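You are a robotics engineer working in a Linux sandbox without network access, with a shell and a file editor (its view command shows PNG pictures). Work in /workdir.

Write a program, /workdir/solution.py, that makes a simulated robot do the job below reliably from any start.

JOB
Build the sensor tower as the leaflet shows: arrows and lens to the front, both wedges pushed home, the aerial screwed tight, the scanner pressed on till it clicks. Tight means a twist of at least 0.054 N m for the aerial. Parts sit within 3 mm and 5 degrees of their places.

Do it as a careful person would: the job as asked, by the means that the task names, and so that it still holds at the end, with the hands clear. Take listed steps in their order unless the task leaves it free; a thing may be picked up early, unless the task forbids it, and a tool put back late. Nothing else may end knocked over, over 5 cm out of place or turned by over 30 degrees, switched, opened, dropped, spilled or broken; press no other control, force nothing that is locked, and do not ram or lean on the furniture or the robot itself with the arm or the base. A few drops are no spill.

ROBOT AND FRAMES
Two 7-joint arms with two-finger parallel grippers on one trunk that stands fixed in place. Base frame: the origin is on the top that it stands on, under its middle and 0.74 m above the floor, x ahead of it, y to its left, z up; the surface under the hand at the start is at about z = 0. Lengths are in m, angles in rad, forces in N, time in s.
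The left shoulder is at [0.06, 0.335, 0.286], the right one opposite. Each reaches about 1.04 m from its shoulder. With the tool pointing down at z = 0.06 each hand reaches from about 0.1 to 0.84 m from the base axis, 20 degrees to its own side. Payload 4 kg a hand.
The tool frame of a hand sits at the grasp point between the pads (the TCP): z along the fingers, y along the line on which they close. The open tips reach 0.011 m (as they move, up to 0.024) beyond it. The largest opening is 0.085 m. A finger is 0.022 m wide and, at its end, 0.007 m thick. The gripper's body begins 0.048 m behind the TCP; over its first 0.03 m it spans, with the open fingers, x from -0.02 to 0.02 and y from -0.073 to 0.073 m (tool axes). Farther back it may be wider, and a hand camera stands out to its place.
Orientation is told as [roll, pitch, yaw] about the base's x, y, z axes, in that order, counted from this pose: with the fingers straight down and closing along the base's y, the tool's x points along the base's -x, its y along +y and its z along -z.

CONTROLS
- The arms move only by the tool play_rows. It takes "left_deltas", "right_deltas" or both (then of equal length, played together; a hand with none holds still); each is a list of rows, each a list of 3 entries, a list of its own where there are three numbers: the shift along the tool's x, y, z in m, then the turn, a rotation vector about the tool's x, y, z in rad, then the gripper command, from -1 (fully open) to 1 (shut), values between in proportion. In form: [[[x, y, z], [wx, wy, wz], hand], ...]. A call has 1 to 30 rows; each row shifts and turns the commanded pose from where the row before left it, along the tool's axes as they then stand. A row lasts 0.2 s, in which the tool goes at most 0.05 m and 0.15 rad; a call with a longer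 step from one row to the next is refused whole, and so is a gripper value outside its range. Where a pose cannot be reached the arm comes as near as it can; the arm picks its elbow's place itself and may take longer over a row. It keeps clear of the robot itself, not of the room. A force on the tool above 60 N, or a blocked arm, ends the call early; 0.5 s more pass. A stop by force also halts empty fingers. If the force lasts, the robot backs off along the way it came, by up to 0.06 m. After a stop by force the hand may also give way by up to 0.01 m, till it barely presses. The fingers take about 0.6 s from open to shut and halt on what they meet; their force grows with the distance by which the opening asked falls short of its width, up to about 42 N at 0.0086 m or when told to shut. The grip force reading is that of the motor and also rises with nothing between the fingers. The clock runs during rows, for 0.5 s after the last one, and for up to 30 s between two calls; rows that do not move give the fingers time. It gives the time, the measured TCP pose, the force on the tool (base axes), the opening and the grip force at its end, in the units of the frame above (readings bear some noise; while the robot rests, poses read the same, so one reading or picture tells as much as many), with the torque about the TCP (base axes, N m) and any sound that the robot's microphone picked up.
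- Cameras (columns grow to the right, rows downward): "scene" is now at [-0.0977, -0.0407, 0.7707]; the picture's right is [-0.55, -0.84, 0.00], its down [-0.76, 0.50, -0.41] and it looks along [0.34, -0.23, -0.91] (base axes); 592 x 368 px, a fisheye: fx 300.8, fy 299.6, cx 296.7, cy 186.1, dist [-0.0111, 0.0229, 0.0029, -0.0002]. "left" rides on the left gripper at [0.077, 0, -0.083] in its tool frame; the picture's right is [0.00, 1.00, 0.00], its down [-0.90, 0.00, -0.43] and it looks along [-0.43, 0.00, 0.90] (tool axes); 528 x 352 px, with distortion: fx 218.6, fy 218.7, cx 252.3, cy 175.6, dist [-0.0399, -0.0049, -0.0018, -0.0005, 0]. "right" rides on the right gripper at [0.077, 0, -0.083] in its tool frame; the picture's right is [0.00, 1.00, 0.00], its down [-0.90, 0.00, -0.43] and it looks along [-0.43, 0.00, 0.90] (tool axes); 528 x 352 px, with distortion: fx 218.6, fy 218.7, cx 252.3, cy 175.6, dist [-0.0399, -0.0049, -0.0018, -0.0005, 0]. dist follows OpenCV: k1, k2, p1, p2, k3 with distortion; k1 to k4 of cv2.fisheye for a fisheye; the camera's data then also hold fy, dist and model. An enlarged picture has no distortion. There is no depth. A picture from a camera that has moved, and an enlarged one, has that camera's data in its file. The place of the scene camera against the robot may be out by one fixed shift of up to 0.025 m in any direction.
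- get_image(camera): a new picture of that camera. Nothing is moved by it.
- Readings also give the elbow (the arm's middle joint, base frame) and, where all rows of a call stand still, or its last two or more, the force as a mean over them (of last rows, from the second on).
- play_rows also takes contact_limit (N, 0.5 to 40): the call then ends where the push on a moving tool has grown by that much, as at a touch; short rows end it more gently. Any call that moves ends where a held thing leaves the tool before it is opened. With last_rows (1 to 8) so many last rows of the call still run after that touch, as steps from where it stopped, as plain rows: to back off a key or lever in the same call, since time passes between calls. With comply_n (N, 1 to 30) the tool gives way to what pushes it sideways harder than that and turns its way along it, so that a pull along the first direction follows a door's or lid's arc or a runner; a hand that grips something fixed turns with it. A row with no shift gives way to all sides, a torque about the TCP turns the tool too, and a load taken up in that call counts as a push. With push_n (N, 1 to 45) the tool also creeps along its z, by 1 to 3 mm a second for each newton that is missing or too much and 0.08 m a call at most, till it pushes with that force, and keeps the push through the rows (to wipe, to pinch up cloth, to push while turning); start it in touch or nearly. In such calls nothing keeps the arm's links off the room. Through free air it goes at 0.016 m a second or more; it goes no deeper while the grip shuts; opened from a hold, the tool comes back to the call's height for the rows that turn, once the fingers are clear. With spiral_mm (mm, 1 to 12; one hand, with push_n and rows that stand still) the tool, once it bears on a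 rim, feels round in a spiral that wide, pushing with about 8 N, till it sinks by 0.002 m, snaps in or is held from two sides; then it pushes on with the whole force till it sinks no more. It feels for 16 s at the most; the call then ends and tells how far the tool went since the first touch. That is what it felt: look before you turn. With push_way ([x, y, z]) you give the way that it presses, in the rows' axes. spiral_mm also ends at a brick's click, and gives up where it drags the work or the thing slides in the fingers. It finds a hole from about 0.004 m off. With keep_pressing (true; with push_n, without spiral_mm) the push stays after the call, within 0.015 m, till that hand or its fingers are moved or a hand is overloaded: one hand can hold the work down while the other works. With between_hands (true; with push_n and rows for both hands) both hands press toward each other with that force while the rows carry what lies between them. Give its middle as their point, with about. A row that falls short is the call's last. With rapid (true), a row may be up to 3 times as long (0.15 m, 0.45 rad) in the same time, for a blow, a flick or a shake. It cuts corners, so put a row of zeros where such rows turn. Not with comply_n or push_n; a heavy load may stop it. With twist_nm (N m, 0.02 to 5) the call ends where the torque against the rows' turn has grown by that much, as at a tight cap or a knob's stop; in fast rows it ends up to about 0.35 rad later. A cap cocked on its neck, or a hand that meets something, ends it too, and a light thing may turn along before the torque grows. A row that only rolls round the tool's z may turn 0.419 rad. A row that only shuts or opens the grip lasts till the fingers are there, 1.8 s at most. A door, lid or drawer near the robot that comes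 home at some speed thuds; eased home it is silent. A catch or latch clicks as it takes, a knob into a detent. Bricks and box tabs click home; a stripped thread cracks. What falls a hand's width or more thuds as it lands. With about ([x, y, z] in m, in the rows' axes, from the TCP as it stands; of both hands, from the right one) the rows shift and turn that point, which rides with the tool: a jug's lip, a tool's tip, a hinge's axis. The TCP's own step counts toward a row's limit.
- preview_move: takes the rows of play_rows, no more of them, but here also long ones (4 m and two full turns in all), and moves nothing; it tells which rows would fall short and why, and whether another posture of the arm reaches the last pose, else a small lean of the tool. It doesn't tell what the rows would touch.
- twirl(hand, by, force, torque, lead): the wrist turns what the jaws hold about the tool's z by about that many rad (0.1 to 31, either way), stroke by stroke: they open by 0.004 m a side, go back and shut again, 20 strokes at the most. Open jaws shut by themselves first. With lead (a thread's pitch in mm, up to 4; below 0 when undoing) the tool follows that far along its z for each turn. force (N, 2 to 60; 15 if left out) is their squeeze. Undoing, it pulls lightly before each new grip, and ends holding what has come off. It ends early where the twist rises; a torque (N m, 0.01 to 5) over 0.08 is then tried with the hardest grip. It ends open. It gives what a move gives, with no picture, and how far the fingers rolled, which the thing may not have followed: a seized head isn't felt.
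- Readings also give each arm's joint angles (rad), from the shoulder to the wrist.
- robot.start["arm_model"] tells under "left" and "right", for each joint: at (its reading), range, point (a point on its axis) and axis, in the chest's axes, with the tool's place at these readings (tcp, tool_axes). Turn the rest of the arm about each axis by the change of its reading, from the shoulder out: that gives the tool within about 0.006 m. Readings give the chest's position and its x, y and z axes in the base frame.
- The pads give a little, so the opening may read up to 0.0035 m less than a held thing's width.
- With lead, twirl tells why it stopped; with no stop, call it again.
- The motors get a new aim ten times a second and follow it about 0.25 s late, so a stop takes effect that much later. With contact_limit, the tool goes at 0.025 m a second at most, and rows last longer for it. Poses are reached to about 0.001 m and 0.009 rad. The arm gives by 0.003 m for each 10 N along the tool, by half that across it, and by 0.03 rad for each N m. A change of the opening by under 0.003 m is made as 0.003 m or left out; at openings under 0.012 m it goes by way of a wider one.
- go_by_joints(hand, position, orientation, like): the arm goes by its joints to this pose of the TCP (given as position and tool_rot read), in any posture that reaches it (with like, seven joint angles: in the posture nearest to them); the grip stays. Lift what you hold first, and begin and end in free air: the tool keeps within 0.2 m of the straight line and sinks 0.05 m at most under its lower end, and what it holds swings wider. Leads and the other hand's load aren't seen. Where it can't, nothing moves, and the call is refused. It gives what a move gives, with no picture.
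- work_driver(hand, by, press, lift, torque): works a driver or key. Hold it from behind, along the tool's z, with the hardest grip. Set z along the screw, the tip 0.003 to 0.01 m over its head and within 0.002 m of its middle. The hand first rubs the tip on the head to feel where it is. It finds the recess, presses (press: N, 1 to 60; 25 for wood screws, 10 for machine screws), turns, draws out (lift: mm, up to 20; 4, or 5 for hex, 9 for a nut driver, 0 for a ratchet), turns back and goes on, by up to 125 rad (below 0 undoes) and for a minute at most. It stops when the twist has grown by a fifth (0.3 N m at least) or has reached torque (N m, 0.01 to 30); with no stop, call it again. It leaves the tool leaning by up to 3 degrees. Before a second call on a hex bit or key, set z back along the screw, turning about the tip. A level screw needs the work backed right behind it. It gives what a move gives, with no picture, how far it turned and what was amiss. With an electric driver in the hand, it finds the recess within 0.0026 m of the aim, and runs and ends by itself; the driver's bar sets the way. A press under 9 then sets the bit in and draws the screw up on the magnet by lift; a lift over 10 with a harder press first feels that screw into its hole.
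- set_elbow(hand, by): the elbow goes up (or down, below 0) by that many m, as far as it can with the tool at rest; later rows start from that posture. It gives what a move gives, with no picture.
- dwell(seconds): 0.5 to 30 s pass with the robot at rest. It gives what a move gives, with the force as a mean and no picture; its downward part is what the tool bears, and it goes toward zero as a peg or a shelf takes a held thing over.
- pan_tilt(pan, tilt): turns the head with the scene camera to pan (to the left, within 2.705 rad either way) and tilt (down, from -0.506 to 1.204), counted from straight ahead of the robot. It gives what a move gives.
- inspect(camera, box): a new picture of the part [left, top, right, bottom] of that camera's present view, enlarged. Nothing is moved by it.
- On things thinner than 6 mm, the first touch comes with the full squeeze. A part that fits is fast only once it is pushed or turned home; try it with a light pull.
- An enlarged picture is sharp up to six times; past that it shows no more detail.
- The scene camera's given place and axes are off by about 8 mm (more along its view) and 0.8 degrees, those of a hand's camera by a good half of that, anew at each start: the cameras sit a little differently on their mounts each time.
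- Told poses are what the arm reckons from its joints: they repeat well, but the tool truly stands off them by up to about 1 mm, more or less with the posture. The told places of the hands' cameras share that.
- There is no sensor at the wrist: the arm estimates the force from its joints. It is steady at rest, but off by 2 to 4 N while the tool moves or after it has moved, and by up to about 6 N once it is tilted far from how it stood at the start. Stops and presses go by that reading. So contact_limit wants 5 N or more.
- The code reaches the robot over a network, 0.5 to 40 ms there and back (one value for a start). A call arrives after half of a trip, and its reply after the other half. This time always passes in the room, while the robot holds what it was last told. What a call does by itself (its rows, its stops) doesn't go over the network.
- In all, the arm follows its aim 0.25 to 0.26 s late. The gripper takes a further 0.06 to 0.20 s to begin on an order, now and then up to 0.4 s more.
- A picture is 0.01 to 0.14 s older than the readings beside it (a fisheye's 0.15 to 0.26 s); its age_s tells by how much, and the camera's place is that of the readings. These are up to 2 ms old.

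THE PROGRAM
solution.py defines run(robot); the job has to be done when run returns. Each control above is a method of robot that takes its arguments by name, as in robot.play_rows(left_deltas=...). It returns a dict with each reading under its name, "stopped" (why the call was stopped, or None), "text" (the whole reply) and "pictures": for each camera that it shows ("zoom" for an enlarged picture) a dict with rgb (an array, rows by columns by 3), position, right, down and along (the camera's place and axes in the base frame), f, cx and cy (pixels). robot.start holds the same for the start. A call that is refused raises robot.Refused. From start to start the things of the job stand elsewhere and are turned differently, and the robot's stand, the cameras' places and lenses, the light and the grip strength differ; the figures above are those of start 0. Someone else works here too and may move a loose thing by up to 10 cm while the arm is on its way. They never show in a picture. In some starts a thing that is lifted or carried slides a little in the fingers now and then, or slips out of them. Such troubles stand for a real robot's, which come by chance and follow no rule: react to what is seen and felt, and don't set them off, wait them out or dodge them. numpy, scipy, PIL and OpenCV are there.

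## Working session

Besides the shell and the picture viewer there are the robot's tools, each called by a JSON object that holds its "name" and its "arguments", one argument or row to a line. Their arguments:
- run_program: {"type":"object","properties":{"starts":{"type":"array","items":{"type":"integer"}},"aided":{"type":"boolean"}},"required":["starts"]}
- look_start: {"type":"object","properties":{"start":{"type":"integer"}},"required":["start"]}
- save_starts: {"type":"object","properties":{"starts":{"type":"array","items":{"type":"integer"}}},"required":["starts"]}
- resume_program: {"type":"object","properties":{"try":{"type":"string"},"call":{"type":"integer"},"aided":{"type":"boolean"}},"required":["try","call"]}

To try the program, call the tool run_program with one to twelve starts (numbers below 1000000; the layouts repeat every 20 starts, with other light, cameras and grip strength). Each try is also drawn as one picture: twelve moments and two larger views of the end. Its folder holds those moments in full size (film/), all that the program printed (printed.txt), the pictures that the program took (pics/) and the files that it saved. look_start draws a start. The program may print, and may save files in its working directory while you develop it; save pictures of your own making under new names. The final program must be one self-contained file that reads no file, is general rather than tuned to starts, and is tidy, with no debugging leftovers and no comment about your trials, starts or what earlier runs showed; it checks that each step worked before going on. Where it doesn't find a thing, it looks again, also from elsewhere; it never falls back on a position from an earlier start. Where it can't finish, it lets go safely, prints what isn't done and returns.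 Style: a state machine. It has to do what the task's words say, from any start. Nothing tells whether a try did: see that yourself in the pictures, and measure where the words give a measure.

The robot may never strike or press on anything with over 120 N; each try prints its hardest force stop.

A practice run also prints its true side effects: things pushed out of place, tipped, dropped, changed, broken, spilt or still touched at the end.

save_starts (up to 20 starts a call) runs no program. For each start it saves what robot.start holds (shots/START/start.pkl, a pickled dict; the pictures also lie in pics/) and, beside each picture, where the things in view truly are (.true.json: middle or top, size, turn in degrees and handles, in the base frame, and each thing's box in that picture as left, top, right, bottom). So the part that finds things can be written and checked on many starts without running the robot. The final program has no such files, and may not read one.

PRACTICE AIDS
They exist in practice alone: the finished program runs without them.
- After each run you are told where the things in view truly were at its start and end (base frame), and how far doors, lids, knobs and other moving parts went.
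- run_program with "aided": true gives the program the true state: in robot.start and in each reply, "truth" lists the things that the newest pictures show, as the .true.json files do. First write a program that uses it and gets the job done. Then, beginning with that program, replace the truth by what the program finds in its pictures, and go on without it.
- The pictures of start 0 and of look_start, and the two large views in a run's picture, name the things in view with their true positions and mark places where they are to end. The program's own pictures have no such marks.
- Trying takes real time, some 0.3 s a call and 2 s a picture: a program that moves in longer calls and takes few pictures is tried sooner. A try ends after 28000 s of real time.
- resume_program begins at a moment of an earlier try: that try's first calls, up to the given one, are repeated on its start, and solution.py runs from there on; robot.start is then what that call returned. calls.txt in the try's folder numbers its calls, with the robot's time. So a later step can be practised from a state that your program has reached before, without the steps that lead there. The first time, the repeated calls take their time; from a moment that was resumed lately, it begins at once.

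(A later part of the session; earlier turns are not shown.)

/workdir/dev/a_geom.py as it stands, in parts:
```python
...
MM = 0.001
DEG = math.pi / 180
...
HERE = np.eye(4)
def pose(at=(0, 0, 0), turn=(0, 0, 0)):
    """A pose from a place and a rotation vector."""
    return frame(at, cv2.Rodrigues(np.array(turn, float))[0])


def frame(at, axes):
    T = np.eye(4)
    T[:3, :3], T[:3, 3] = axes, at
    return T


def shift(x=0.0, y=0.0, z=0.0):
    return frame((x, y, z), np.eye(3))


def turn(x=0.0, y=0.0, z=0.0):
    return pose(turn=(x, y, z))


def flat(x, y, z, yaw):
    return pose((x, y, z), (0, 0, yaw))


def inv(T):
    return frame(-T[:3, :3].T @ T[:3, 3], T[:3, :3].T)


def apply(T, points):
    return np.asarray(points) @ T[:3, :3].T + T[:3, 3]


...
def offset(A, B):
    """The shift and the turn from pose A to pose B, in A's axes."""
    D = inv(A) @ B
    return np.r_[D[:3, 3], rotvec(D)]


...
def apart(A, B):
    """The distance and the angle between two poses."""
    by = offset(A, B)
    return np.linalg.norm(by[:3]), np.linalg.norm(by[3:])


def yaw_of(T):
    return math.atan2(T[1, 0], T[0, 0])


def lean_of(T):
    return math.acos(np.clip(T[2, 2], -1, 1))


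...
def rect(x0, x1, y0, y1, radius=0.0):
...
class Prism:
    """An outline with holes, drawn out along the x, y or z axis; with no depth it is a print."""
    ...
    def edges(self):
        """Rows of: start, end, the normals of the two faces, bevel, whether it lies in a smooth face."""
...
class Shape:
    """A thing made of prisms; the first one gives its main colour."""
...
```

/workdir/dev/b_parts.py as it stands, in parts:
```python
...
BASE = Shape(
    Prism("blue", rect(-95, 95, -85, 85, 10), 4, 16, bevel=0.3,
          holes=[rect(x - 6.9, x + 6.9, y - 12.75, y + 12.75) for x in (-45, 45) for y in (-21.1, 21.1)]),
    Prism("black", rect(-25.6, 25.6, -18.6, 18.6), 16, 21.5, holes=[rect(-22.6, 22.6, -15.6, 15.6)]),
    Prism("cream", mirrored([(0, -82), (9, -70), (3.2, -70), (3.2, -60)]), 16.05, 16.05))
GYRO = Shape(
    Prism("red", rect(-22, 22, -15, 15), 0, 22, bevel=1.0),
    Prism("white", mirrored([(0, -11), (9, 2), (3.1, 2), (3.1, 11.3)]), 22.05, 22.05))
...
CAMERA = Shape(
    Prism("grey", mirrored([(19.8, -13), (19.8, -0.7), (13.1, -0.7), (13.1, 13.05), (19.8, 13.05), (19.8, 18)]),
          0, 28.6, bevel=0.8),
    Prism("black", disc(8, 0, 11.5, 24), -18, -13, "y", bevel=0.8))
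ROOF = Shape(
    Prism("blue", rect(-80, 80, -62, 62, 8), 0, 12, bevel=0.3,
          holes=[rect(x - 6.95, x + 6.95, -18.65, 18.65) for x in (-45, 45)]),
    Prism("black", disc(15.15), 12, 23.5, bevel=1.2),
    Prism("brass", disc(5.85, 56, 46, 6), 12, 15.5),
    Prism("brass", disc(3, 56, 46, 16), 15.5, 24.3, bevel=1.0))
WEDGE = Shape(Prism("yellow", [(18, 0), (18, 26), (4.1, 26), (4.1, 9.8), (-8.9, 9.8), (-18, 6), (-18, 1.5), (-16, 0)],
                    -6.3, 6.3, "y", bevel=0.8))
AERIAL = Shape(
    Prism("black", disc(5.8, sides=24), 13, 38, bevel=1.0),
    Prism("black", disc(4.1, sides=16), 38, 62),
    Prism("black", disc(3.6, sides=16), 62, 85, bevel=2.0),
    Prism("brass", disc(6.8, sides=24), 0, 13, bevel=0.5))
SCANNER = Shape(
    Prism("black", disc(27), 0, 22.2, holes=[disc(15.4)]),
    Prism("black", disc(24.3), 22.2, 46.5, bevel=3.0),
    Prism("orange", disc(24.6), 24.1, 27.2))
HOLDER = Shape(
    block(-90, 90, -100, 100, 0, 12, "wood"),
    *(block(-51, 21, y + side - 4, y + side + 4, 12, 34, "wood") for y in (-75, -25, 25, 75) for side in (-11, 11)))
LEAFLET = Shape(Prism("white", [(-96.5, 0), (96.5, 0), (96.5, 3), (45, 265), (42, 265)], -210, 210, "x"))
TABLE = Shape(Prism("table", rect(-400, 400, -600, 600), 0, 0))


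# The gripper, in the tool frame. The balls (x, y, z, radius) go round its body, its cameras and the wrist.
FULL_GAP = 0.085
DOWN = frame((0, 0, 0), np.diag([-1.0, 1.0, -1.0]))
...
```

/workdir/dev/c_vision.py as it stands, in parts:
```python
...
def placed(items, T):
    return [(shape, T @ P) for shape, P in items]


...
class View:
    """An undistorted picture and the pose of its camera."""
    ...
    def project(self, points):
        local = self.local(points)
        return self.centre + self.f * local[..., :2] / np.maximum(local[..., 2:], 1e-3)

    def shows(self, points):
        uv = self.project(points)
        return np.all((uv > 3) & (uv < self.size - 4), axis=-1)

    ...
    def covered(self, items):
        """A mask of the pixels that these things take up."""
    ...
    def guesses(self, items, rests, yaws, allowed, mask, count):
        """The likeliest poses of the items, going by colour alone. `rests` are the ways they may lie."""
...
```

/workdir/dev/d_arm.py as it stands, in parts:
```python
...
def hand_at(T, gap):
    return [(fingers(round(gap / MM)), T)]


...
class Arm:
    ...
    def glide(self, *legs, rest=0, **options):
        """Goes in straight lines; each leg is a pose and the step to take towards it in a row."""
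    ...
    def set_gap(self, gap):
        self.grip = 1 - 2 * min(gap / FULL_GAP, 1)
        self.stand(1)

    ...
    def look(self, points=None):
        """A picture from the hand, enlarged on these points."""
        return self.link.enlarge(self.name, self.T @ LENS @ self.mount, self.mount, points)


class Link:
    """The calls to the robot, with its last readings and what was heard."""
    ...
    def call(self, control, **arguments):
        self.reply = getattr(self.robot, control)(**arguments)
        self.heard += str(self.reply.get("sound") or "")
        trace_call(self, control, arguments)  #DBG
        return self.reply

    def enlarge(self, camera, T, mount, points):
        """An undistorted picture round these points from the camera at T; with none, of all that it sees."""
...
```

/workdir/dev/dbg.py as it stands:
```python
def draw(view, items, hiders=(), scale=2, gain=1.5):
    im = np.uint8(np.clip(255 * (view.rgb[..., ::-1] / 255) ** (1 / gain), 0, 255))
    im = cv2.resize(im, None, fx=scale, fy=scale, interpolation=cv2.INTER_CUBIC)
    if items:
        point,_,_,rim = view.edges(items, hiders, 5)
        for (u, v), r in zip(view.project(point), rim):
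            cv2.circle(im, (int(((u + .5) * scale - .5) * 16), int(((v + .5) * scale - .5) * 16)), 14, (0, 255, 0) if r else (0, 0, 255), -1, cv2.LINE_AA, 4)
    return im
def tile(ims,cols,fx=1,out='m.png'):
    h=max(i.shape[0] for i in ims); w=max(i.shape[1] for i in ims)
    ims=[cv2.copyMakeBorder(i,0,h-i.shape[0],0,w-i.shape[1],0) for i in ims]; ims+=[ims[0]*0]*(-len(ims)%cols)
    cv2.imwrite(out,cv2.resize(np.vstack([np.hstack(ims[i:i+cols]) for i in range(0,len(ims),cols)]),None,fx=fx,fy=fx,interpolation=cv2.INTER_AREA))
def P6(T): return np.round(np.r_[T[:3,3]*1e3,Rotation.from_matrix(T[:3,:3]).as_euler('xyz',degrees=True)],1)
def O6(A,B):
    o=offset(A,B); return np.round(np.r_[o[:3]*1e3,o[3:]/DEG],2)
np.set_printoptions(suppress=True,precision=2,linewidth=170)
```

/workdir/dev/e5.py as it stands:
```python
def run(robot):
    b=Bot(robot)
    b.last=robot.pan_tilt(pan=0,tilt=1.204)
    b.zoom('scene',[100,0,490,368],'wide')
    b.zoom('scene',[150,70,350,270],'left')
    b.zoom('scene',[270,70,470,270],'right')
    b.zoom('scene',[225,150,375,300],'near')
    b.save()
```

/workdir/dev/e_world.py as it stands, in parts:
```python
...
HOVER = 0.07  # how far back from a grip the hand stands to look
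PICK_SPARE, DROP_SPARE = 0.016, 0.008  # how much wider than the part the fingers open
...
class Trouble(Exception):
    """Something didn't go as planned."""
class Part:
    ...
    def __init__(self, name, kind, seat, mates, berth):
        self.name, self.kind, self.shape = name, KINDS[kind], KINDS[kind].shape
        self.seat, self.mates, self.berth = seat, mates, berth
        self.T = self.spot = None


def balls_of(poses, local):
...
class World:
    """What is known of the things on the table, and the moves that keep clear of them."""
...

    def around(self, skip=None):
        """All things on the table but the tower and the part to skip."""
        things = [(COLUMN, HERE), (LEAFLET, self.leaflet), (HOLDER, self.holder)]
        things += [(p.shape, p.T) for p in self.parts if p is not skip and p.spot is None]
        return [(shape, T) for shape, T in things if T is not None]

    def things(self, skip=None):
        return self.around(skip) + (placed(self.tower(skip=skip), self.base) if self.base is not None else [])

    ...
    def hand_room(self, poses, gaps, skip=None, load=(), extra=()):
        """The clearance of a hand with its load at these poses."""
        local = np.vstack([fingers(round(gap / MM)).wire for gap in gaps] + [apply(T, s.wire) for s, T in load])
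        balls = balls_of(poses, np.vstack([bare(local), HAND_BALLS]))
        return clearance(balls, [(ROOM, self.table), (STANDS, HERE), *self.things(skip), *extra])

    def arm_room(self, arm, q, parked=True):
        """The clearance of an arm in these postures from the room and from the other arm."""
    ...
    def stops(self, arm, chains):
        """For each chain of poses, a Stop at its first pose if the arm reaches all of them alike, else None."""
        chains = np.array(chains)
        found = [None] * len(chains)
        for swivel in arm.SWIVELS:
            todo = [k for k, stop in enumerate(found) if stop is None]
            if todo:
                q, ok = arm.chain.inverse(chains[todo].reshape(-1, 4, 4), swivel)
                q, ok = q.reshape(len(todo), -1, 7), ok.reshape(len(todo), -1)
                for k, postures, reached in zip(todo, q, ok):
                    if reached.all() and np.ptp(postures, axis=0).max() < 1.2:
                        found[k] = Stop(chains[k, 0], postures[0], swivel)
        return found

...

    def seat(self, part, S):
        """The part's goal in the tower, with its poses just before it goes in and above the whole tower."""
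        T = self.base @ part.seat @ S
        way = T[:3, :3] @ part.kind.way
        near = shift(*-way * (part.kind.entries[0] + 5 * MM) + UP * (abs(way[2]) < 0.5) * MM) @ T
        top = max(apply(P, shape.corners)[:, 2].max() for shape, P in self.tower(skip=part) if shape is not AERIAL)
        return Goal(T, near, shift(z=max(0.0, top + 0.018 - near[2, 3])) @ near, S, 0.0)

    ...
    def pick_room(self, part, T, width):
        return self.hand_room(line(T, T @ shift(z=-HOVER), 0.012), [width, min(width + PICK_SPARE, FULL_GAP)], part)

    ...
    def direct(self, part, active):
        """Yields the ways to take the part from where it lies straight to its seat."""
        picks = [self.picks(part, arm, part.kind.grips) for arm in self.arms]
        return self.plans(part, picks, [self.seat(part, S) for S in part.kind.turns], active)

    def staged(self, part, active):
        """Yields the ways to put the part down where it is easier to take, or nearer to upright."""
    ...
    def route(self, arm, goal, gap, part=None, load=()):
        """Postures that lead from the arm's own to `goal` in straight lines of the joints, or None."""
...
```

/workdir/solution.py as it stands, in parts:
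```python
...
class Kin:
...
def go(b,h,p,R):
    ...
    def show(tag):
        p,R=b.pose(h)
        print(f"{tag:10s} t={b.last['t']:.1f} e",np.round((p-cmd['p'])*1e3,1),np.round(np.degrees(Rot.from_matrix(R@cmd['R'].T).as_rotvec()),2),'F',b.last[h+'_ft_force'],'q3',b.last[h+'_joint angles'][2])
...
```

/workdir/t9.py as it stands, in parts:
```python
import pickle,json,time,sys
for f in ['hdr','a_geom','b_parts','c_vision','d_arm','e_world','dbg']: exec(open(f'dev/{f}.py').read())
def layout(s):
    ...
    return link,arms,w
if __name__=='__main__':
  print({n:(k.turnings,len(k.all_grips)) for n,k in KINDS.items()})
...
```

```bash
cd /workdir/dev; cat > f_sight.py <<'E'


# ---------------------------------------------------------------- finding things
# A score is the likeness of the colours plus the support of the edges, 2 at best.

LIKELY, SURE = 0.9, 1.25


def corners_of(items, margin=0.0):
    return np.vstack([apply(T, shape.corners + margin * np.sign(shape.corners - shape.middle)) for shape, T in items])


def square(x, y, half):
    return np.array([(x + a, y + b, z) for a in (-half, half) for b in (-half, half) for z in (0, 0.03)])


def levelled(T):
    return flat(*T[:2, 3], 0, yaw_of(T))


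def refit(view, items, T, reach, hiders, play=1.0):
    """Fits the items of a frame that stands near T; gives the score and the frame's pose."""
    shape, first = items[0]
    centre = shift(*apply(T @ first, shape.middle)[:2])
    slack = [reach, reach, play * 0.5 * MM, play * 0.003, play * 0.003, min(0.3, 2 * reach / shape.radius)]
    fit = view.fit(placed(items, inv(centre) @ T), centre, slack, reach, hiders)
    T = fit.T @ inv(centre) @ T
    return fit.support + view.likeness(placed(items, T), hiders), T


def best(scored):
    return max(scored, key=lambda pair: pair[0], default=(0.0, None))


def right_way_round(view, items, T, hiders):
    """Fits the items near T, also turned about, and keeps the way round that suits best."""
    shape, first = items[0]
    centre = shift(*apply(T @ first, shape.middle))
    yaws = (0, 90, 180, 270) if shape in (CAMERA, BASE) else (0, 180)
    found = [refit(view, items, centre @ turn(z=yaw * DEG) @ inv(centre) @ T, 0.007, hiders) for yaw in yaws]
    if shape in MARKS:
        marks = [view.fit([(MARKS[shape], P @ first)], HERE, [1e-5] * 6, MM, hiders).support for _, P in found]
    else:
        marks = [0.15] + [0] * len(yaws)
    note("   round", [round(s, 2) for s, _ in found], np.round(marks, 2))  #DBG
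    return best((score + mark, (score, P)) for (score, P), mark in zip(found, marks))[1]


class Sight:
    """Keeps the world's poses up to date from the cameras."""

    def __init__(self, link, world):
        self.link, self.world = link, world
        self.head, self.mount = None, HERE
        self.false_leads = []

    def scene(self, points):
        return self.link.enlarge("scene", self.head @ self.mount, self.mount, points)

    def hands(self):
        return [item for arm in self.world.arms for item in hand_at(arm.T, arm.gap)] + [(STANDS, HERE)]

    def room(self):
        """Finds the table and the leaflet on it."""
        world = self.world
        self.link.call("pan_tilt", pan=0.0, tilt=1.204)
        self.head = self.link.enlarge("scene", HERE, HERE, None).told
        view, hiders = self.scene(square(0.3, 0, 0.5)), [(COLUMN, HERE), *self.hands()]
        fits = [view.fit([(TABLE, HERE)], shift(x, y), [0.05, 0.05, 0.01, 0.01, 0.01, 0.01], 0.05, hiders)
                for x in (0.15, 0.21, 0.27, 0.33) for y in (-0.12, -0.04, 0.04, 0.12)]
        table = max(fits, key=lambda fit: fit.support)
        fits = [view.fit([(LEAFLET, HERE)], flat(table.T[0, 3] + x, y, 0, -90 * DEG),
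                         [0.03, 0.03, 0.005, 0.005, 0.005, 0.04], 0.04, hiders)
                for x in (0.24, 0.28) for y in np.arange(-0.24, 0.25, 0.04)]
        leaflet = max(fits, key=lambda fit: fit.support)
        note("room", P6(table.T), round(table.support, 2), P6(leaflet.T), round(leaflet.support, 2))  #DBG
        world.table, world.leaflet = shift(*table.T[:2, 3]), levelled(leaflet.T)

    def seek(self, views, items, rests, yaws, others):
        """The pose on the table at which the items suit any of these pictures best, or None."""
        shape, found = items[0][0], []
        for view in views:
            mask = view.covered(others)
            for guess in view.guesses(items, rests, np.array(yaws) * DEG, self.world.on_table, mask, 4):
                score, T = refit(view, items, guess, max(0.005, shape.radius / 8), others)
                middle = apply(T @ items[0][1], shape.middle)
                known = any(s is shape and np.linalg.norm(middle - at) < 0.015 for s, at in self.false_leads)
                if not known and view.shows(corners_of(placed(items[:1], T))).mean() > 0.7:
                    found.append((score, T))
        score, T = best(found)
        note("   seek", name_of(shape), sorted([round(s, 2) for s, _ in found])[::-1][:5], T is not None and P6(T))  #DBG
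        return T if score > LIKELY else None

    def still_there(self, views, items, T, others):
        if T is None:
            return False
        views = [view for view in views if view.shows(corners_of(placed(items, T))).all()]
        score, seen = best(refit(view, items, T, 0.005, others) for view in views[:2])
        note("   still", name_of(items[0][0]), round(score, 2), seen is not None and O6(T, seen))  #DBG
        return score > SURE and apart(T, seen)[0] < 0.005

    def tower(self, views):
        """Finds the base, with what is built on it, anywhere in these pictures."""
        world = self.world
        if not self.still_there(views, world.tower(), world.base, world.around() + self.hands()):
            others = [(COLUMN, HERE), (LEAFLET, world.leaflet), *self.hands()]
            T = self.seek(views, world.tower(), [HERE], range(0, 360, 10), others)
            if T is None:
                raise Trouble("the base isn't in sight")
            view = self.scene(corners_of([(BASE, T)], 0.02))
            world.base = levelled(right_way_round(view, world.tower(), T, others)[1])

    def survey(self, views, parts):
        """Checks that the holder and these loose parts are where they were, and looks for them if not."""
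        world, hands = self.world, self.hands()
        tower = [(COLUMN, HERE), (LEAFLET, world.leaflet), *placed(world.tower(), world.base), *hands]
        if not self.still_there(views, world.stock(), world.holder, tower):
            T = self.seek(views[:1], world.stock(), [HERE], range(0, 360, 10), tower)
            if T is not None:
                view = self.scene(corners_of(placed(world.stock(), T), 0.02))
                world.set_holder(right_way_round(view, world.stock(), T, tower)[1])
        parts = sorted((part for part in parts if part.berth is None), key=lambda part: -part.shape.radius)
        for part in parts:
            if not self.still_there(views[::-1], [(part.shape, HERE)], part.T, world.things(part) + hands):
                part.T = None
        for part in parts:
            if part.T is None:
                self.look_for(part, views if part.shape.radius > 0.05 else views[1:])

    def look_for(self, part, views):
        rests = part.kind.rests if part.handled else part.kind.rests[:1]
        yaws = [0] if part.kind.round and not part.handled else range(0, 360, 12)
        part.T = self.seek(views, [(part.shape, HERE)], rests, yaws, self.world.things(part) + self.hands())

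    def overview(self):
        """The whole table from the head, then closer pictures that cover it."""
        squares = [(0.28, 0, 0.48)] + [(x, y, 0.2) for x in (0.07, 0.38) for y in (-0.33, 0, 0.33)]
        return [self.scene(square(*each)) for each in squares]

    def calibrate_hand(self, arm, seen):
        """Finds how the camera sits on the hand, and the base's true place, from fits of the base."""
        def misfit(x):
            mount, base = pose(x[:3], x[3:6]), flat(x[6], x[7], 0, x[8])
            rows = [x[:6] / np.repeat([0.003, 0.006], 3)]
            for view, fit in seen:
                spread = np.linalg.inv(fit.weight + np.eye(6)) + np.diag(np.repeat([0.5 * MM, 0.002], 3) ** 2)
                error = offset(base, view.told @ mount @ inv(view.T) @ fit.T)
                rows.append(np.linalg.solve(np.linalg.cholesky(spread), error))
            return np.concatenate(rows)

        base = self.world.base
        x = least_squares(misfit, np.r_[np.zeros(6), base[:2, 3], yaw_of(base)], x_scale=0.001).x
        arm.mount, self.world.base = pose(x[:3], x[3:6]), flat(x[6], x[7], 0, x[8])
        note("mount", arm.name, P6(arm.mount), P6(self.world.base), np.round(misfit(x), 1))  #DBG

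    def calibrate_head(self):
        """Corrects the scene camera's place by the base, whose true place the hands have told."""
        world = self.world
        view = self.scene(corners_of([(BASE, world.base)], 0.04))
        hiders = [(COLUMN, HERE), *self.hands()]
        starts = [shift(x, y) @ world.base for x in (-0.02, 0, 0.02) for y in (-0.02, 0, 0.02)]
        fits = [view.fit(world.tower(), T, [0.03, 0.03, 0.03, 0.01, 0.01, 0.03], 0.015, hiders) for T in starts]
        fit = max(fits, key=lambda fit: fit.support)
        self.mount = inv(self.head) @ world.base @ inv(fit.T) @ view.T
        note("head", P6(self.mount), round(fit.support, 2))  #DBG

    def loose(self, arm, part, first):
        """Measures a loose part from the hand; true if it is about where it was thought to be."""
        world, items = self.world, [(part.shape, HERE)]
        view = arm.look(corners_of([(part.shape, part.T)], 0.02))
        if part.berth is not None and first:
            score, T = refit(view, world.stock(), world.holder, 0.008, self.hands())
            note("   holder", round(score, 2), O6(world.holder, T))  #DBG
            if score > LIKELY:
                world.set_holder(T)
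        hiders = world.things(part) + self.hands()
        if first and part.berth is None and len(part.kind.turns) == 1:
            score, T = right_way_round(view, items, part.T, hiders)
        else:
            score, T = refit(view, items, part.T, 0.007 if first and part.berth is None else 0.003, hiders)
        if part.kind.round and lean_of(T) < 0.1:
            T = frame(T[:3, 3], part.T[:3, :3])
        note("   loose", round(score, 2), O6(part.T, T), P6(T))  #DBG
        if score > LIKELY:
            part.T = T
        return score > LIKELY

    def held(self, view, arm, part, hold):
        """The pose of the held part in the hand."""
        slack = [2 * MM, 0.5 * MM, 2 * MM, 0.5 * DEG, 4 * DEG, (3 if part.shape is ROOF else 0.7) * DEG]
        fit = view.fit([(part.shape, hold)], arm.T, slack, 0.004, self.hands())
        note("   held", round(fit.support, 2), O6(arm.T, fit.T))  #DBG
        if fit.support < 0.55:
            raise Trouble(f"the {part.name} isn't seen in the hand")
        return inv(arm.T) @ fit.T @ hold

    def mates(self, view, part, hiders):
        """Measures the tower; gives the base's pose going by the things that take the part, or None."""
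        world = self.world
        hiders = hiders + world.around(part)
        score, T = refit(view, world.tower(skip=part), levelled(world.base), 0.005, hiders)
        note("   tower", round(score, 2), O6(world.base, T))  #DBG
        if score < LIKELY:
            return None
        world.base = T
        if part.mates == ["base"]:
            return T
        mates, centre = world.tower(part.mates), shift(*part.seat[:3, 3])
        hiders += placed([item for item in world.tower(skip=part) if not any(item[1] is P for _, P in mates)], T)
        slack = [MM, MM, 0.3 * MM, 0.2 * DEG, 0.2 * DEG, DEG]
        fit = view.fit(placed(mates, inv(centre)), T @ centre, slack, 0.002, hiders)
        note("   mates", round(fit.support, 2), O6(T @ centre, fit.T))  #DBG
        return fit.T @ inv(centre)

    def built(self, arm, part):
        """How far a built-in part is from its place, as distance and angle; None if it isn't seen there."""
        world = self.world
        view = arm.look(corners_of(placed(world.tower(), world.base), 0.005))
        score, base = refit(view, world.tower(), levelled(world.base), 0.005, world.around() + self.hands())
        if score > LIKELY:
            world.base = base
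        hiders, T = world.things(part) + self.hands(), world.base @ part.spot
        fit = view.fit([(part.shape, HERE)], T, [2 * MM] * 3 + [2 * DEG] * 3, 0.003, hiders)
        likeness = view.likeness([(part.shape, fit.T)], hiders, band=False)
        note("   built", round(score, 2), round(fit.support, 2), round(likeness, 2), O6(T, fit.T))  #DBG
        return apart(T, fit.T) if fit.support > 0.5 and likeness > 0 else None
E
cat > g_job.py <<'E'


# ---------------------------------------------------------------- the job

TOUCH = 7  # the push, in N, that counts as a touch


class Job:
    """The state machine: each state is a method that returns the next state, or None at the end."""

    def __init__(self, robot):
        self.link = Link(robot)
        self.arms = [Arm(self.link, name) for name in ("left", "right")]
        self.world = World(self.arms)
        self.sight = Sight(self.link, self.world)
        self.arm = None  # the arm that isn't parked
        self.part = self.plan = self.tool = self.goal = None
        self.hold = None  # the pose of the part in the tool frame while it is held
        self.tries = collections.Counter()

    def run(self):
        state = self.begin
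        state = resumed(self) or state  #DBG
        while state:
            trace_state(self, state)  #DBG
            try:
                state = state()
            except (Trouble, self.link.robot.Refused) as trouble:
                print(f"{state.__name__}: {trouble}")
                state = None

    # ---- moves that the states share

    def swing(self, arm, q, splits=3):
        try:
            arrived = arm.swing(q)
        except self.link.robot.Refused:
            if not splits:
                raise
            self.swing(arm, (arm.q + q) / 2, splits - 1)
            return self.swing(arm, q, splits - 1)
        if not arrived:
            raise Trouble(f"the arm was stopped: {self.link.reply['stopped']}")

    def travel(self, q):
        load = [] if self.hold is None else [(self.part.shape, self.hold)]
        path = None if q is None else self.world.route(self.arm, q, self.arm.gap, load and self.part, load)
        if path is None:
            raise Trouble("there is no free way")
        for posture in path:
            self.swing(self.arm, posture)

    def use(self, arm):
        """Parks the arm in use unless it is this one."""
        if self.arm and self.arm is not arm:
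            self.travel(self.arm.PARKED)
        self.arm = arm

    def ease(self, *legs, limit=TOUCH):
        if not self.arm.glide(*legs, contact_limit=limit):
            raise Trouble(f"the hand was stopped: {self.link.reply['stopped']}")

    def settle(self, T):
        """Brings the tool, by its readings, as close to this nearby pose as it will go."""
        arm = self.arm
        for _ in range(4):
            distance, angle = apart(arm.T, T)
            if distance < 0.3 * MM and angle < 0.2 * DEG:
                break
            arm.glide((arm.aim @ inv(arm.T) @ T, 0.002), rest=1)
        note("   settled", O6(T, arm.T))  #DBG

    def check_hold(self):
        if abs(self.arm.gap - self.plan.grip.width + MM) > 0.003:
            raise Trouble(f"the {self.part.name} isn't in the fingers")

    def measure(self):
        """Looks at the held part and the tower together, and renews the goal."""
        arm, part, world = self.arm, self.part, self.world
        self.check_hold()
        mates = placed(world.tower(part.mates), world.base)
        view = arm.look(corners_of([(part.shape, arm.T @ self.hold), *mates], 0.005))
        self.hold = self.sight.held(view, arm, part, self.hold)
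        base = self.sight.mates(view, part, [(part.shape, arm.T @ self.hold), *self.sight.hands()])
        if base is None:
            raise Trouble("the tower isn't where it was")
        self.goal = world.seat(part, self.goal.turn, base)

    # ---- the states

    def begin(self):
        for arm in self.arms:
            self.swing(arm, arm.PARKED)
        self.sight.room()
        views = self.sight.overview()
        self.sight.tower(views[:1])
        self.sight.survey(views, [])
        return self.calibrate

    def calibrate(self):
        """Looks at the base from several sides with each hand, to learn how the cameras sit."""
        world = self.world
        for arm in self.arms:
            self.use(arm)
            seen = []
            for q in world.vantages(arm, world.base[:3, 3], 0.3, 3):
                self.travel(q)
                view = arm.look(corners_of([(BASE, world.base)], 0.03))
                hiders = world.around() + self.sight.hands()
                start = refit(view, world.tower(), world.base, 0.03, hiders, 6)[1]
                fit = view.fit(world.tower(), start, [0.005] * 3 + [0.02] * 3, 0.004, hiders)
                note("   calibrate", round(fit.support, 2), P6(fit.T))  #DBG
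                if fit.support > 0.7:
                    seen.append((view, fit))
                    world.base = levelled(fit.T)
            if len(seen) < 2:
                raise Trouble("the base isn't seen from the hand")
            self.sight.calibrate_hand(arm, seen)
        self.use(None)
        self.sight.calibrate_head()
        return self.survey

    def survey(self):
        self.use(None)
        views = self.sight.overview()
        self.sight.tower(views[:1])
        self.sight.survey(views, [part for part in self.world.parts if part.spot is None])
        return self.choose

    def choose(self):
        """Takes the leaflet's next step and plans it."""
        world = self.world
        self.part = part = next((part for part in world.parts if not part.done), None)
        if part is None:
            return self.finish
        if part.T is None:
            raise Trouble(f"the {part.name} isn't in sight")
        self.plan = next(itertools.chain(world.direct(part, self.arm), world.staged(part, self.arm)), None)
        if self.plan is None:
            raise Trouble(f"there is no way to take the {part.name}")
        self.goal = self.plan.goal
        return self.approach

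    def approach(self):
        """Brings the open hand over the part and measures it from there."""
        arm, grip, pick = self.plan[:3]
        part, planned = self.part, self.part.T
        self.use(arm)
        arm.set_gap(grip.width + PICK_SPARE)
        self.travel(self.world.posture(arm, pick.T @ shift(z=-HOVER), pick.swivel))
        if not self.sight.loose(arm, part, True):
            raise Trouble(f"the {part.name} isn't where it was")
        distance, angle = apart(planned, part.T)
        self.tool = part.T @ inv(planned) @ pick.T
        if distance > 0.015 or angle > 15 * DEG or self.world.pick_room(part, self.tool, grip.width) < 0:
            return self.choose
        return self.grasp

    def grasp(self):
        arm, part, nominal = self.arm, self.part, inv(self.tool) @ self.part.T
        arm.glide((self.tool @ shift(z=-HOVER), 0.01))
        self.ease((self.tool @ shift(z=-0.03), 0.005), (self.tool, 0.003))
        if not self.sight.loose(arm, part, False):
            raise Trouble(f"the {part.name} isn't between the fingers")
        self.settle(part.T @ inv(nominal))
        arm.set_gap(0)
        self.check_hold()
        x, _, z, _, pitch, _ = offset(arm.T, part.T @ inv(nominal))
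        self.hold = pose((x, 0, z), (0, pitch, 0)) @ nominal
        part.handled, part.berth = True, None
        self.ease((shift(z=0.04) @ arm.aim, 0.004), limit=15)
        return self.carry

    def carry(self):
        self.check_hold()
        self.travel(self.world.posture(self.arm, self.goal.over @ inv(self.hold), self.plan.place.swivel))
        return self.set_down if self.goal.turn is None else self.lower

    def set_down(self):
        """Puts the part on the table, to be taken anew."""
        arm, part = self.arm, self.part
        self.check_hold()
        view = arm.look(corners_of([(part.shape, arm.T @ self.hold)], 0.01))
        self.hold = self.sight.held(view, arm, part, self.hold)
        tool = self.goal.T @ inv(self.hold)
        arm.glide((shift(z=0.008) @ tool, 0.005), (shift(z=-0.003) @ tool, 0.001), contact_limit=TOUCH)
        part.T = self.goal.T
        self.let_go()
        return self.choose

    def let_go(self):
        arm = self.arm
        arm.set_gap(self.plan.grip.width + DROP_SPARE)
        self.hold = None
        self.ease((arm.aim @ shift(z=-HOVER), 0.005), limit=12)

    def lower(self):
        """Brings the part from above the tower to just before where it goes in."""
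        self.measure()
        self.arm.glide((self.goal.over @ inv(self.hold), 0.005))
        self.ease((self.goal.near @ inv(self.hold), 0.005))
        return self.insert

    def insert(self):
        arm, kind = self.arm, self.part.kind
        self.measure()
        self.settle(self.goal.near @ inv(self.hold))
        way, seat = self.goal.T[:3, :3] @ kind.way, self.goal.T @ inv(self.hold)
        start, far = arm.aim, (seat[:3, 3] - arm.T[:3, 3]) @ way
        last = kind.entries[0] if self.part.shape is AERIAL else 0.0
        legs = []
        for mark in [*kind.entries, last]:
            legs += [(mark + 0.004, 0.004), (mark - 0.003, 0.001)]
        legs = [(shift(*way * (far - left)) @ start, step) for left, step in legs[1:]
                if left > last - 0.0031]
        arm.glide(*legs, contact_limit=TOUCH)
        short = (seat[:3, 3] - arm.T[:3, 3]) @ way
        note("   inserted", round(short / MM, 1), O6(seat, arm.T), arm.force)  #DBG
        if self.part.shape in (WEDGE, AERIAL, SCANNER):
            raise Trouble("to do")
        if short > 0.002:
            raise Trouble(f"the {self.part.name} doesn't go in")
        return self.release

    def release(self):
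        part = self.part
        part.spot, part.T = part.seat @ self.goal.turn, None
        self.let_go()
        off = self.sight.built(self.arm, part)
        part.done = True
        return self.choose

    def finish(self):
        self.use(None)


def run(robot):
    Job(robot).run()
E
python - <<'E'
s=open('e_world.py').read()
s=s.replace('''        self.T = self.spot = None
''','''        self.T = self.spot = None
        self.handled = self.done = False
''')
s=s.replace('''    def around(self, skip=None):''','''    def stock(self):
        """What still stands in the holder, and the holder, in the holder's frame."""
        return [(HOLDER, HERE)] + [(p.shape, p.berth) for p in self.parts if p.berth is not None]

    def set_holder(self, T):
        self.holder = levelled(T)
        for part in self.parts:
            if part.berth is not None:
                part.T = self.holder @ part.berth

    def around(self, skip=None):''')
s=s.replace('''    def seat(self, part, S):
        """The part's goal in the tower, with its poses just before it goes in and above the whole tower."""
        T = self.base @ part.seat @ S
''','''    def vantages(self, arm, target, distance, count):
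        """Postures, as unlike as can be, in which the hand's camera faces the target from this far."""
        tools = [turn(z=yaw * DEG) @ DOWN for yaw in range(0, 360, 15)]
        tools = [shift(*target - apply(T @ LENS, (0, 0, distance))) @ T for T in tools]
        found = [stop.q for stop in self.stops(arm, [[T] for T in tools]) if stop and abs(stop.q[6]) < 2.2
                 and min(self.hand_room([stop.T], [FULL_GAP]), self.arm_room(arm, stop.q[None])) > 0.02]
        found.sort(key=lambda q: q[6])
        return [found[k] for k in np.unique(np.linspace(0, len(found) - 1, count).astype(int))] if found else []

    def seat(self, part, S, base):
        """The part's goal in the tower, with its poses just before it goes in and above the whole tower."""
        T = base @ part.seat @ S
''')
s=s.replace("[self.seat(part, S) for S in part.kind.turns]","[self.seat(part, S, self.base) for S in part.kind.turns]")
s=s.replace('''        chains = np.array(chains)
''','''        chains = np.array(chains)
''')
open('e_world.py','w').write(s)
s=open('a_geom.py').read()
s=s.replace('''def lean_of(T):''','''def levelled(T):
    return flat(*T[:2, 3], 0, yaw_of(T))


def lean_of(T):''')
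open('a_geom.py','w').write(s)
s=open('f_sight.py').read()
s=s.replace('''def levelled(T):
    return flat(*T[:2, 3], 0, yaw_of(T))


''','')
open('f_sight.py','w').write(s)
s=open('b_parts.py').read()
s=s.replace('''TABLE = Shape(Prism("table", rect(-400, 400, -600, 600), 0, 0))
''','''TABLE = Shape(Prism("table", rect(-400, 400, -600, 600), 0, 0))
MARKS = {BASE: Shape(BASE.prisms[2]), GYRO: Shape(GYRO.prisms[1]), ROOF: Shape(*ROOF.prisms[2:])}  # tell the way round
''')
open('b_parts.py','w').write(s)
E
cat >> dbg.py <<'E'
import pickle, os, time
_LOG = []; _VIEWS = []; _FITS = []; _STATES = []; _CALLS = [0]
_NAMES = {id(v): k for k, v in list(globals().items()) if isinstance(v, Shape)}
_NAMES.update({id(v): 'MARKS[%s]' % _NAMES[id(k)] for k, v in MARKS.items()})
_fingers = fingers
def fingers(gap_mm):
    s = _fingers(gap_mm); _NAMES[id(s)] = 'fingers(%d)' % gap_mm; return s
def name_of(shape): return _NAMES.get(id(shape), '?')
def note(*a):
    line = ' '.join(str(x) for x in a).replace('np.float64', '').replace('np.float32', '')
    if _LOG is not None and os.environ.get('OFFLINE'): print(line)
    else: open('notes.txt', 'a').write(line + '\n')
def trace_call(link, control, args):
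    _CALLS[0] += 1; r = link.reply
    h = args.get('hand') or ('left' if 'left_deltas' in args else 'right')
    rows = args.get(h + '_deltas')
    extra = {k: v for k, v in args.items() if k not in ('hand', 'position', 'orientation', 'like') and 'deltas' not in k}
    known = ('t:', 'left_', 'right_', 'chest', 'head pan', 'truth')
    other = [l for l in r['text'].split('\n') if not l.startswith(known)]
    keys = [(k, r[k]) for k in r if not k.startswith(('left_', 'right_', 'chest', 'head pan', 'truth', 'text', 'pictures', 'stopped')) and k != 't']
    note(f"      #{_CALLS[0]} t={r['t']} {control} {h} {len(rows) if rows else ''} {extra or ''} p={np.round(np.array(r[h+'_position'])*1e3,1)} F={r[h+'_ft_force']} gap={r[h+'_finger_gap']} gf={r[h+'_grip_force']}", other or '', keys or '', list(r.get('pictures', {})) or '')
def trace_view(link, camera, view):
    _CALLS[0] += 1; view.number = _CALLS[0]
    _VIEWS.append(dict(n=view.number, camera=camera, told=view.told, T=view.T, f=view.f, centre=view.centre, rgb=np.uint8(view.rgb), read={k: v for k, v in link.reply.items() if k not in ('pictures', 'text', 'arm_model')}))
    note(f"      #{_CALLS[0]} view {camera} f={view.f:.0f}")
_fit = View.fit
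def _traced(self, items, start, slack, reach, hiders=()):
    fit = _fit(self, items, start, slack, reach, hiders)
    nm = lambda its: [(name_of(s), T) for s, T in its]
    _FITS.append(dict(n=getattr(self, 'number', 0), items=nm(items), start=start, slack=slack, reach=reach, hiders=nm(hiders), T=fit.T, support=fit.support))
    return fit
View.fit = _traced
def _snapshot(job):
    w = job.world
    return dict(calls=_CALLS[0], world={k: getattr(w, k) for k in ('table', 'leaflet', 'holder', 'base')},
                parts=[{k: v for k, v in vars(p).items() if k not in ('kind', 'shape', 'seat', 'mates')} for p in w.parts],
                arms=[dict(aim=a.aim, mount=a.mount, grip=a.grip) for a in job.arms], arm=job.arm and job.arm.name,
                sight=dict(head=job.sight.head, mount=job.sight.mount))
def trace_state(job, state):
    note(f"== {state.__name__} {job.part and job.part.name} call {_CALLS[0]} t={job.link.reply['t']}")
    if state.__name__ == 'choose': _STATES.append(_snapshot(job))
def resumed(job):
    if not RESUME: return None
    s = [s for s in pickle.load(open(f'/workdir/runs/{RESUME[0]}/dbg.pkl', 'rb'))['states'] if s['calls'] == RESUME[1]][-1]
    vars(job.world).update(s['world']); vars(job.sight).update(s['sight']); _CALLS[0] = s['calls']
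    for p, d in zip(job.world.parts, s['parts']): vars(p).update(d)
    for a, d in zip(job.arms, s['arms']): vars(a).update(d)
    job.arm = {a.name: a for a in job.arms}.get(s['arm'])
    return job.choose
RESUME = None
_run = run
def run(robot):
    if RESUME:
        first = pickle.load(open(f'/workdir/runs/{RESUME[0]}/dbg.pkl', 'rb'))['start']
        for k in ('arm_model', 'pictures'): robot.start[k] = first[k]
    t = time.process_time()
    try: _run(robot)
    finally:
        pickle.dump(dict(views=_VIEWS, fits=_FITS, states=_STATES, start=dict(robot.start)), open('dbg.pkl', 'wb'))
        print('calls', _CALLS[0], 'cpu %.0f' % (time.process_time() - t))
E
cd ..; cat > build.py <<'E'
import sys,re
mods=['hdr','a_geom','b_parts','c_vision','d_arm','e_world','f_sight','g_job']
src=''.join(open(f'/workdir/dev/{m}.py').read() for m in mods)
if 'final' in sys.argv:
    src=''.join(l for l in src.splitlines(True) if not l.rstrip().endswith('#DBG'))
else:
    dbg=open('/workdir/dev/dbg.py').read()
    if len(sys.argv)>2: dbg=dbg.replace('RESUME = None',f'RESUME = ("{sys.argv[1]}", {sys.argv[2]})')
    src+='\n\n'+dbg
open('/workdir/solution.py','w').write(src)
compile(src,'s','exec'); print(len(src.splitlines()),'lines')
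E
cat > show.py <<'E'
# usage: show.py RUN view[:k,k] ...   draws the last (or given) fits on these views
import sys,os,pickle
os.environ['OFFLINE']='1'
def load_code():
    for f in ['hdr','a_geom','b_parts','c_vision','d_arm','e_world','f_sight','g_job','dbg']: exec(open(f'/workdir/dev/{f}.py').read(),globals())
load_code()
import glob
def load(run):
    return pickle.load(open(glob.glob(f'/workdir/runs/{run}*/dbg.pkl')[0],'rb'))
def view_of(D,n):
    v=[v for v in D['views'] if v['n']==n][0]; R=v['told']
    w=View(dict(rgb=v['rgb'],right=R[:3,0],down=R[:3,1],along=R[:3,2],position=R[:3,3],f=v['f'],cx=v['centre'][0],cy=v['centre'][1]),inv(R)@v['T']); w.read=v['read']; return w
def its(l): return [(eval(n),T) for n,T in l]
if __name__=='__main__':
    D=load(sys.argv[1]); ims=[]; args=sys.argv[2:]; fx=1; cols=2
    for a in args:
        if a[0]=='x': fx=float(a[1:]); continue
        if a[0]=='c': cols=int(a[1:]); continue
        n,_,ks=a.partition(':'); n=int(n); v=view_of(D,n); F=[f for f in D['fits'] if f['n']==n]
        if ks=='-': F=[]
        elif ks: F=[F[int(k)] for k in ks.split(',')]
        else:
            b={}
            for f in F:
                k=tuple(x for x,_ in f['items'])
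                if k not in b or f['support']>b[k]['support']: b[k]=f
            F=list(b.values())
        im=draw(v,[])
        for f in F:
            p,_,_,rim=v.edges(placed(its(f['items']),f['T']),its(f['hiders']),5)
            for (x,y),r in zip(v.project(p),rim): cv2.circle(im,(int(((x+.5)*2-.5)*16),int(((y+.5)*2-.5)*16)),16,(0,255,0) if r else (0,0,255),-1,cv2.LINE_AA,4)
        cv2.putText(im,str(n),(10,40),0,1.2,(0,255,255),2); ims.append(im)
    tile(ims,min(cols,len(ims)),fx*.75,'/workdir/m.png')
E
python build.py
```

```text
1718 lines
```

{"name": "run_program", "arguments": {
  "starts": [0]
}}

```text
start 0: the program ran to its end; ended at 157 s after 85 calls; force stops 0; side effects: tw wall b is still touched; picture: runs/010_start0/film.png
truly, at the start (base frame, m): tower base middle [0.229, -0.056, 0.011], turned -177.0 degrees; gyro module middle [0.167, -0.197, 0.011], turned 52.0 degrees; tabbed side wall middle [0.375, 0.195, 0.07], turned -90.0 degrees; tabbed side wall middle [0.425, 0.195, 0.07], turned -90.0 degrees; notched front panel middle [0.275, 0.195, 0.047], turned -90.0 degrees; windowed rear panel middle [0.325, 0.195, 0.047], turned -90.0 degrees; camera middle [0.406, -0.02, 0.015], turned -122.0 degrees; roof plate middle [0.405, -0.272, 0.012], turned -88.0 degrees; wedge middle [0.294, -0.314, 0.013], turned -118.0 degrees; wedge middle [0.328, -0.436, 0.013], turned -97.0 degrees; laser scanner middle [0.189, 0.128, 0.024], turned -82.0 degrees; aerial middle [0.4, 0.103, 0.055], turned -90.0 degrees; leaflet middle [0.584, -0.055, 0.133], turned -90.0 degrees; panel holder middle [0.35, 0.18, 0.017], turned -90.0 degrees
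truly, at the end (base frame, m): tower base middle [0.229, -0.056, 0.011], turned -177.0 degrees; gyro module middle [0.229, -0.056, 0.028], turned -176.0 degrees; tabbed side wall middle [0.375, 0.195, 0.07], turned -90.0 degrees; tabbed side wall middle [0.275, -0.054, 0.075], turned -87.0 degrees; notched front panel middle [0.275, 0.195, 0.047], turned -90.0 degrees; windowed rear panel middle [0.325, 0.195, 0.047], turned -90.0 degrees; camera middle [0.406, -0.02, 0.015], turned -122.0 degrees; roof plate middle [0.405, -0.272, 0.012], turned -88.0 degrees; wedge middle [0.294, -0.314, 0.013], turned -118.0 degrees; wedge middle [0.328, -0.436, 0.013], turned -97.0 degrees; laser scanner middle [0.189, 0.128, 0.024], turned -82.0 degrees; aerial middle [0.4, 0.103, 0.055], turned -90.0 degrees; panel holder middle [0.35, 0.18, 0.017], turned -90.0 degrees; leaflet middle [0.584, -0.055, 0.133], turned -90.0 degrees
insert: the left wall doesn't go in
calls 85 cpu 17
```

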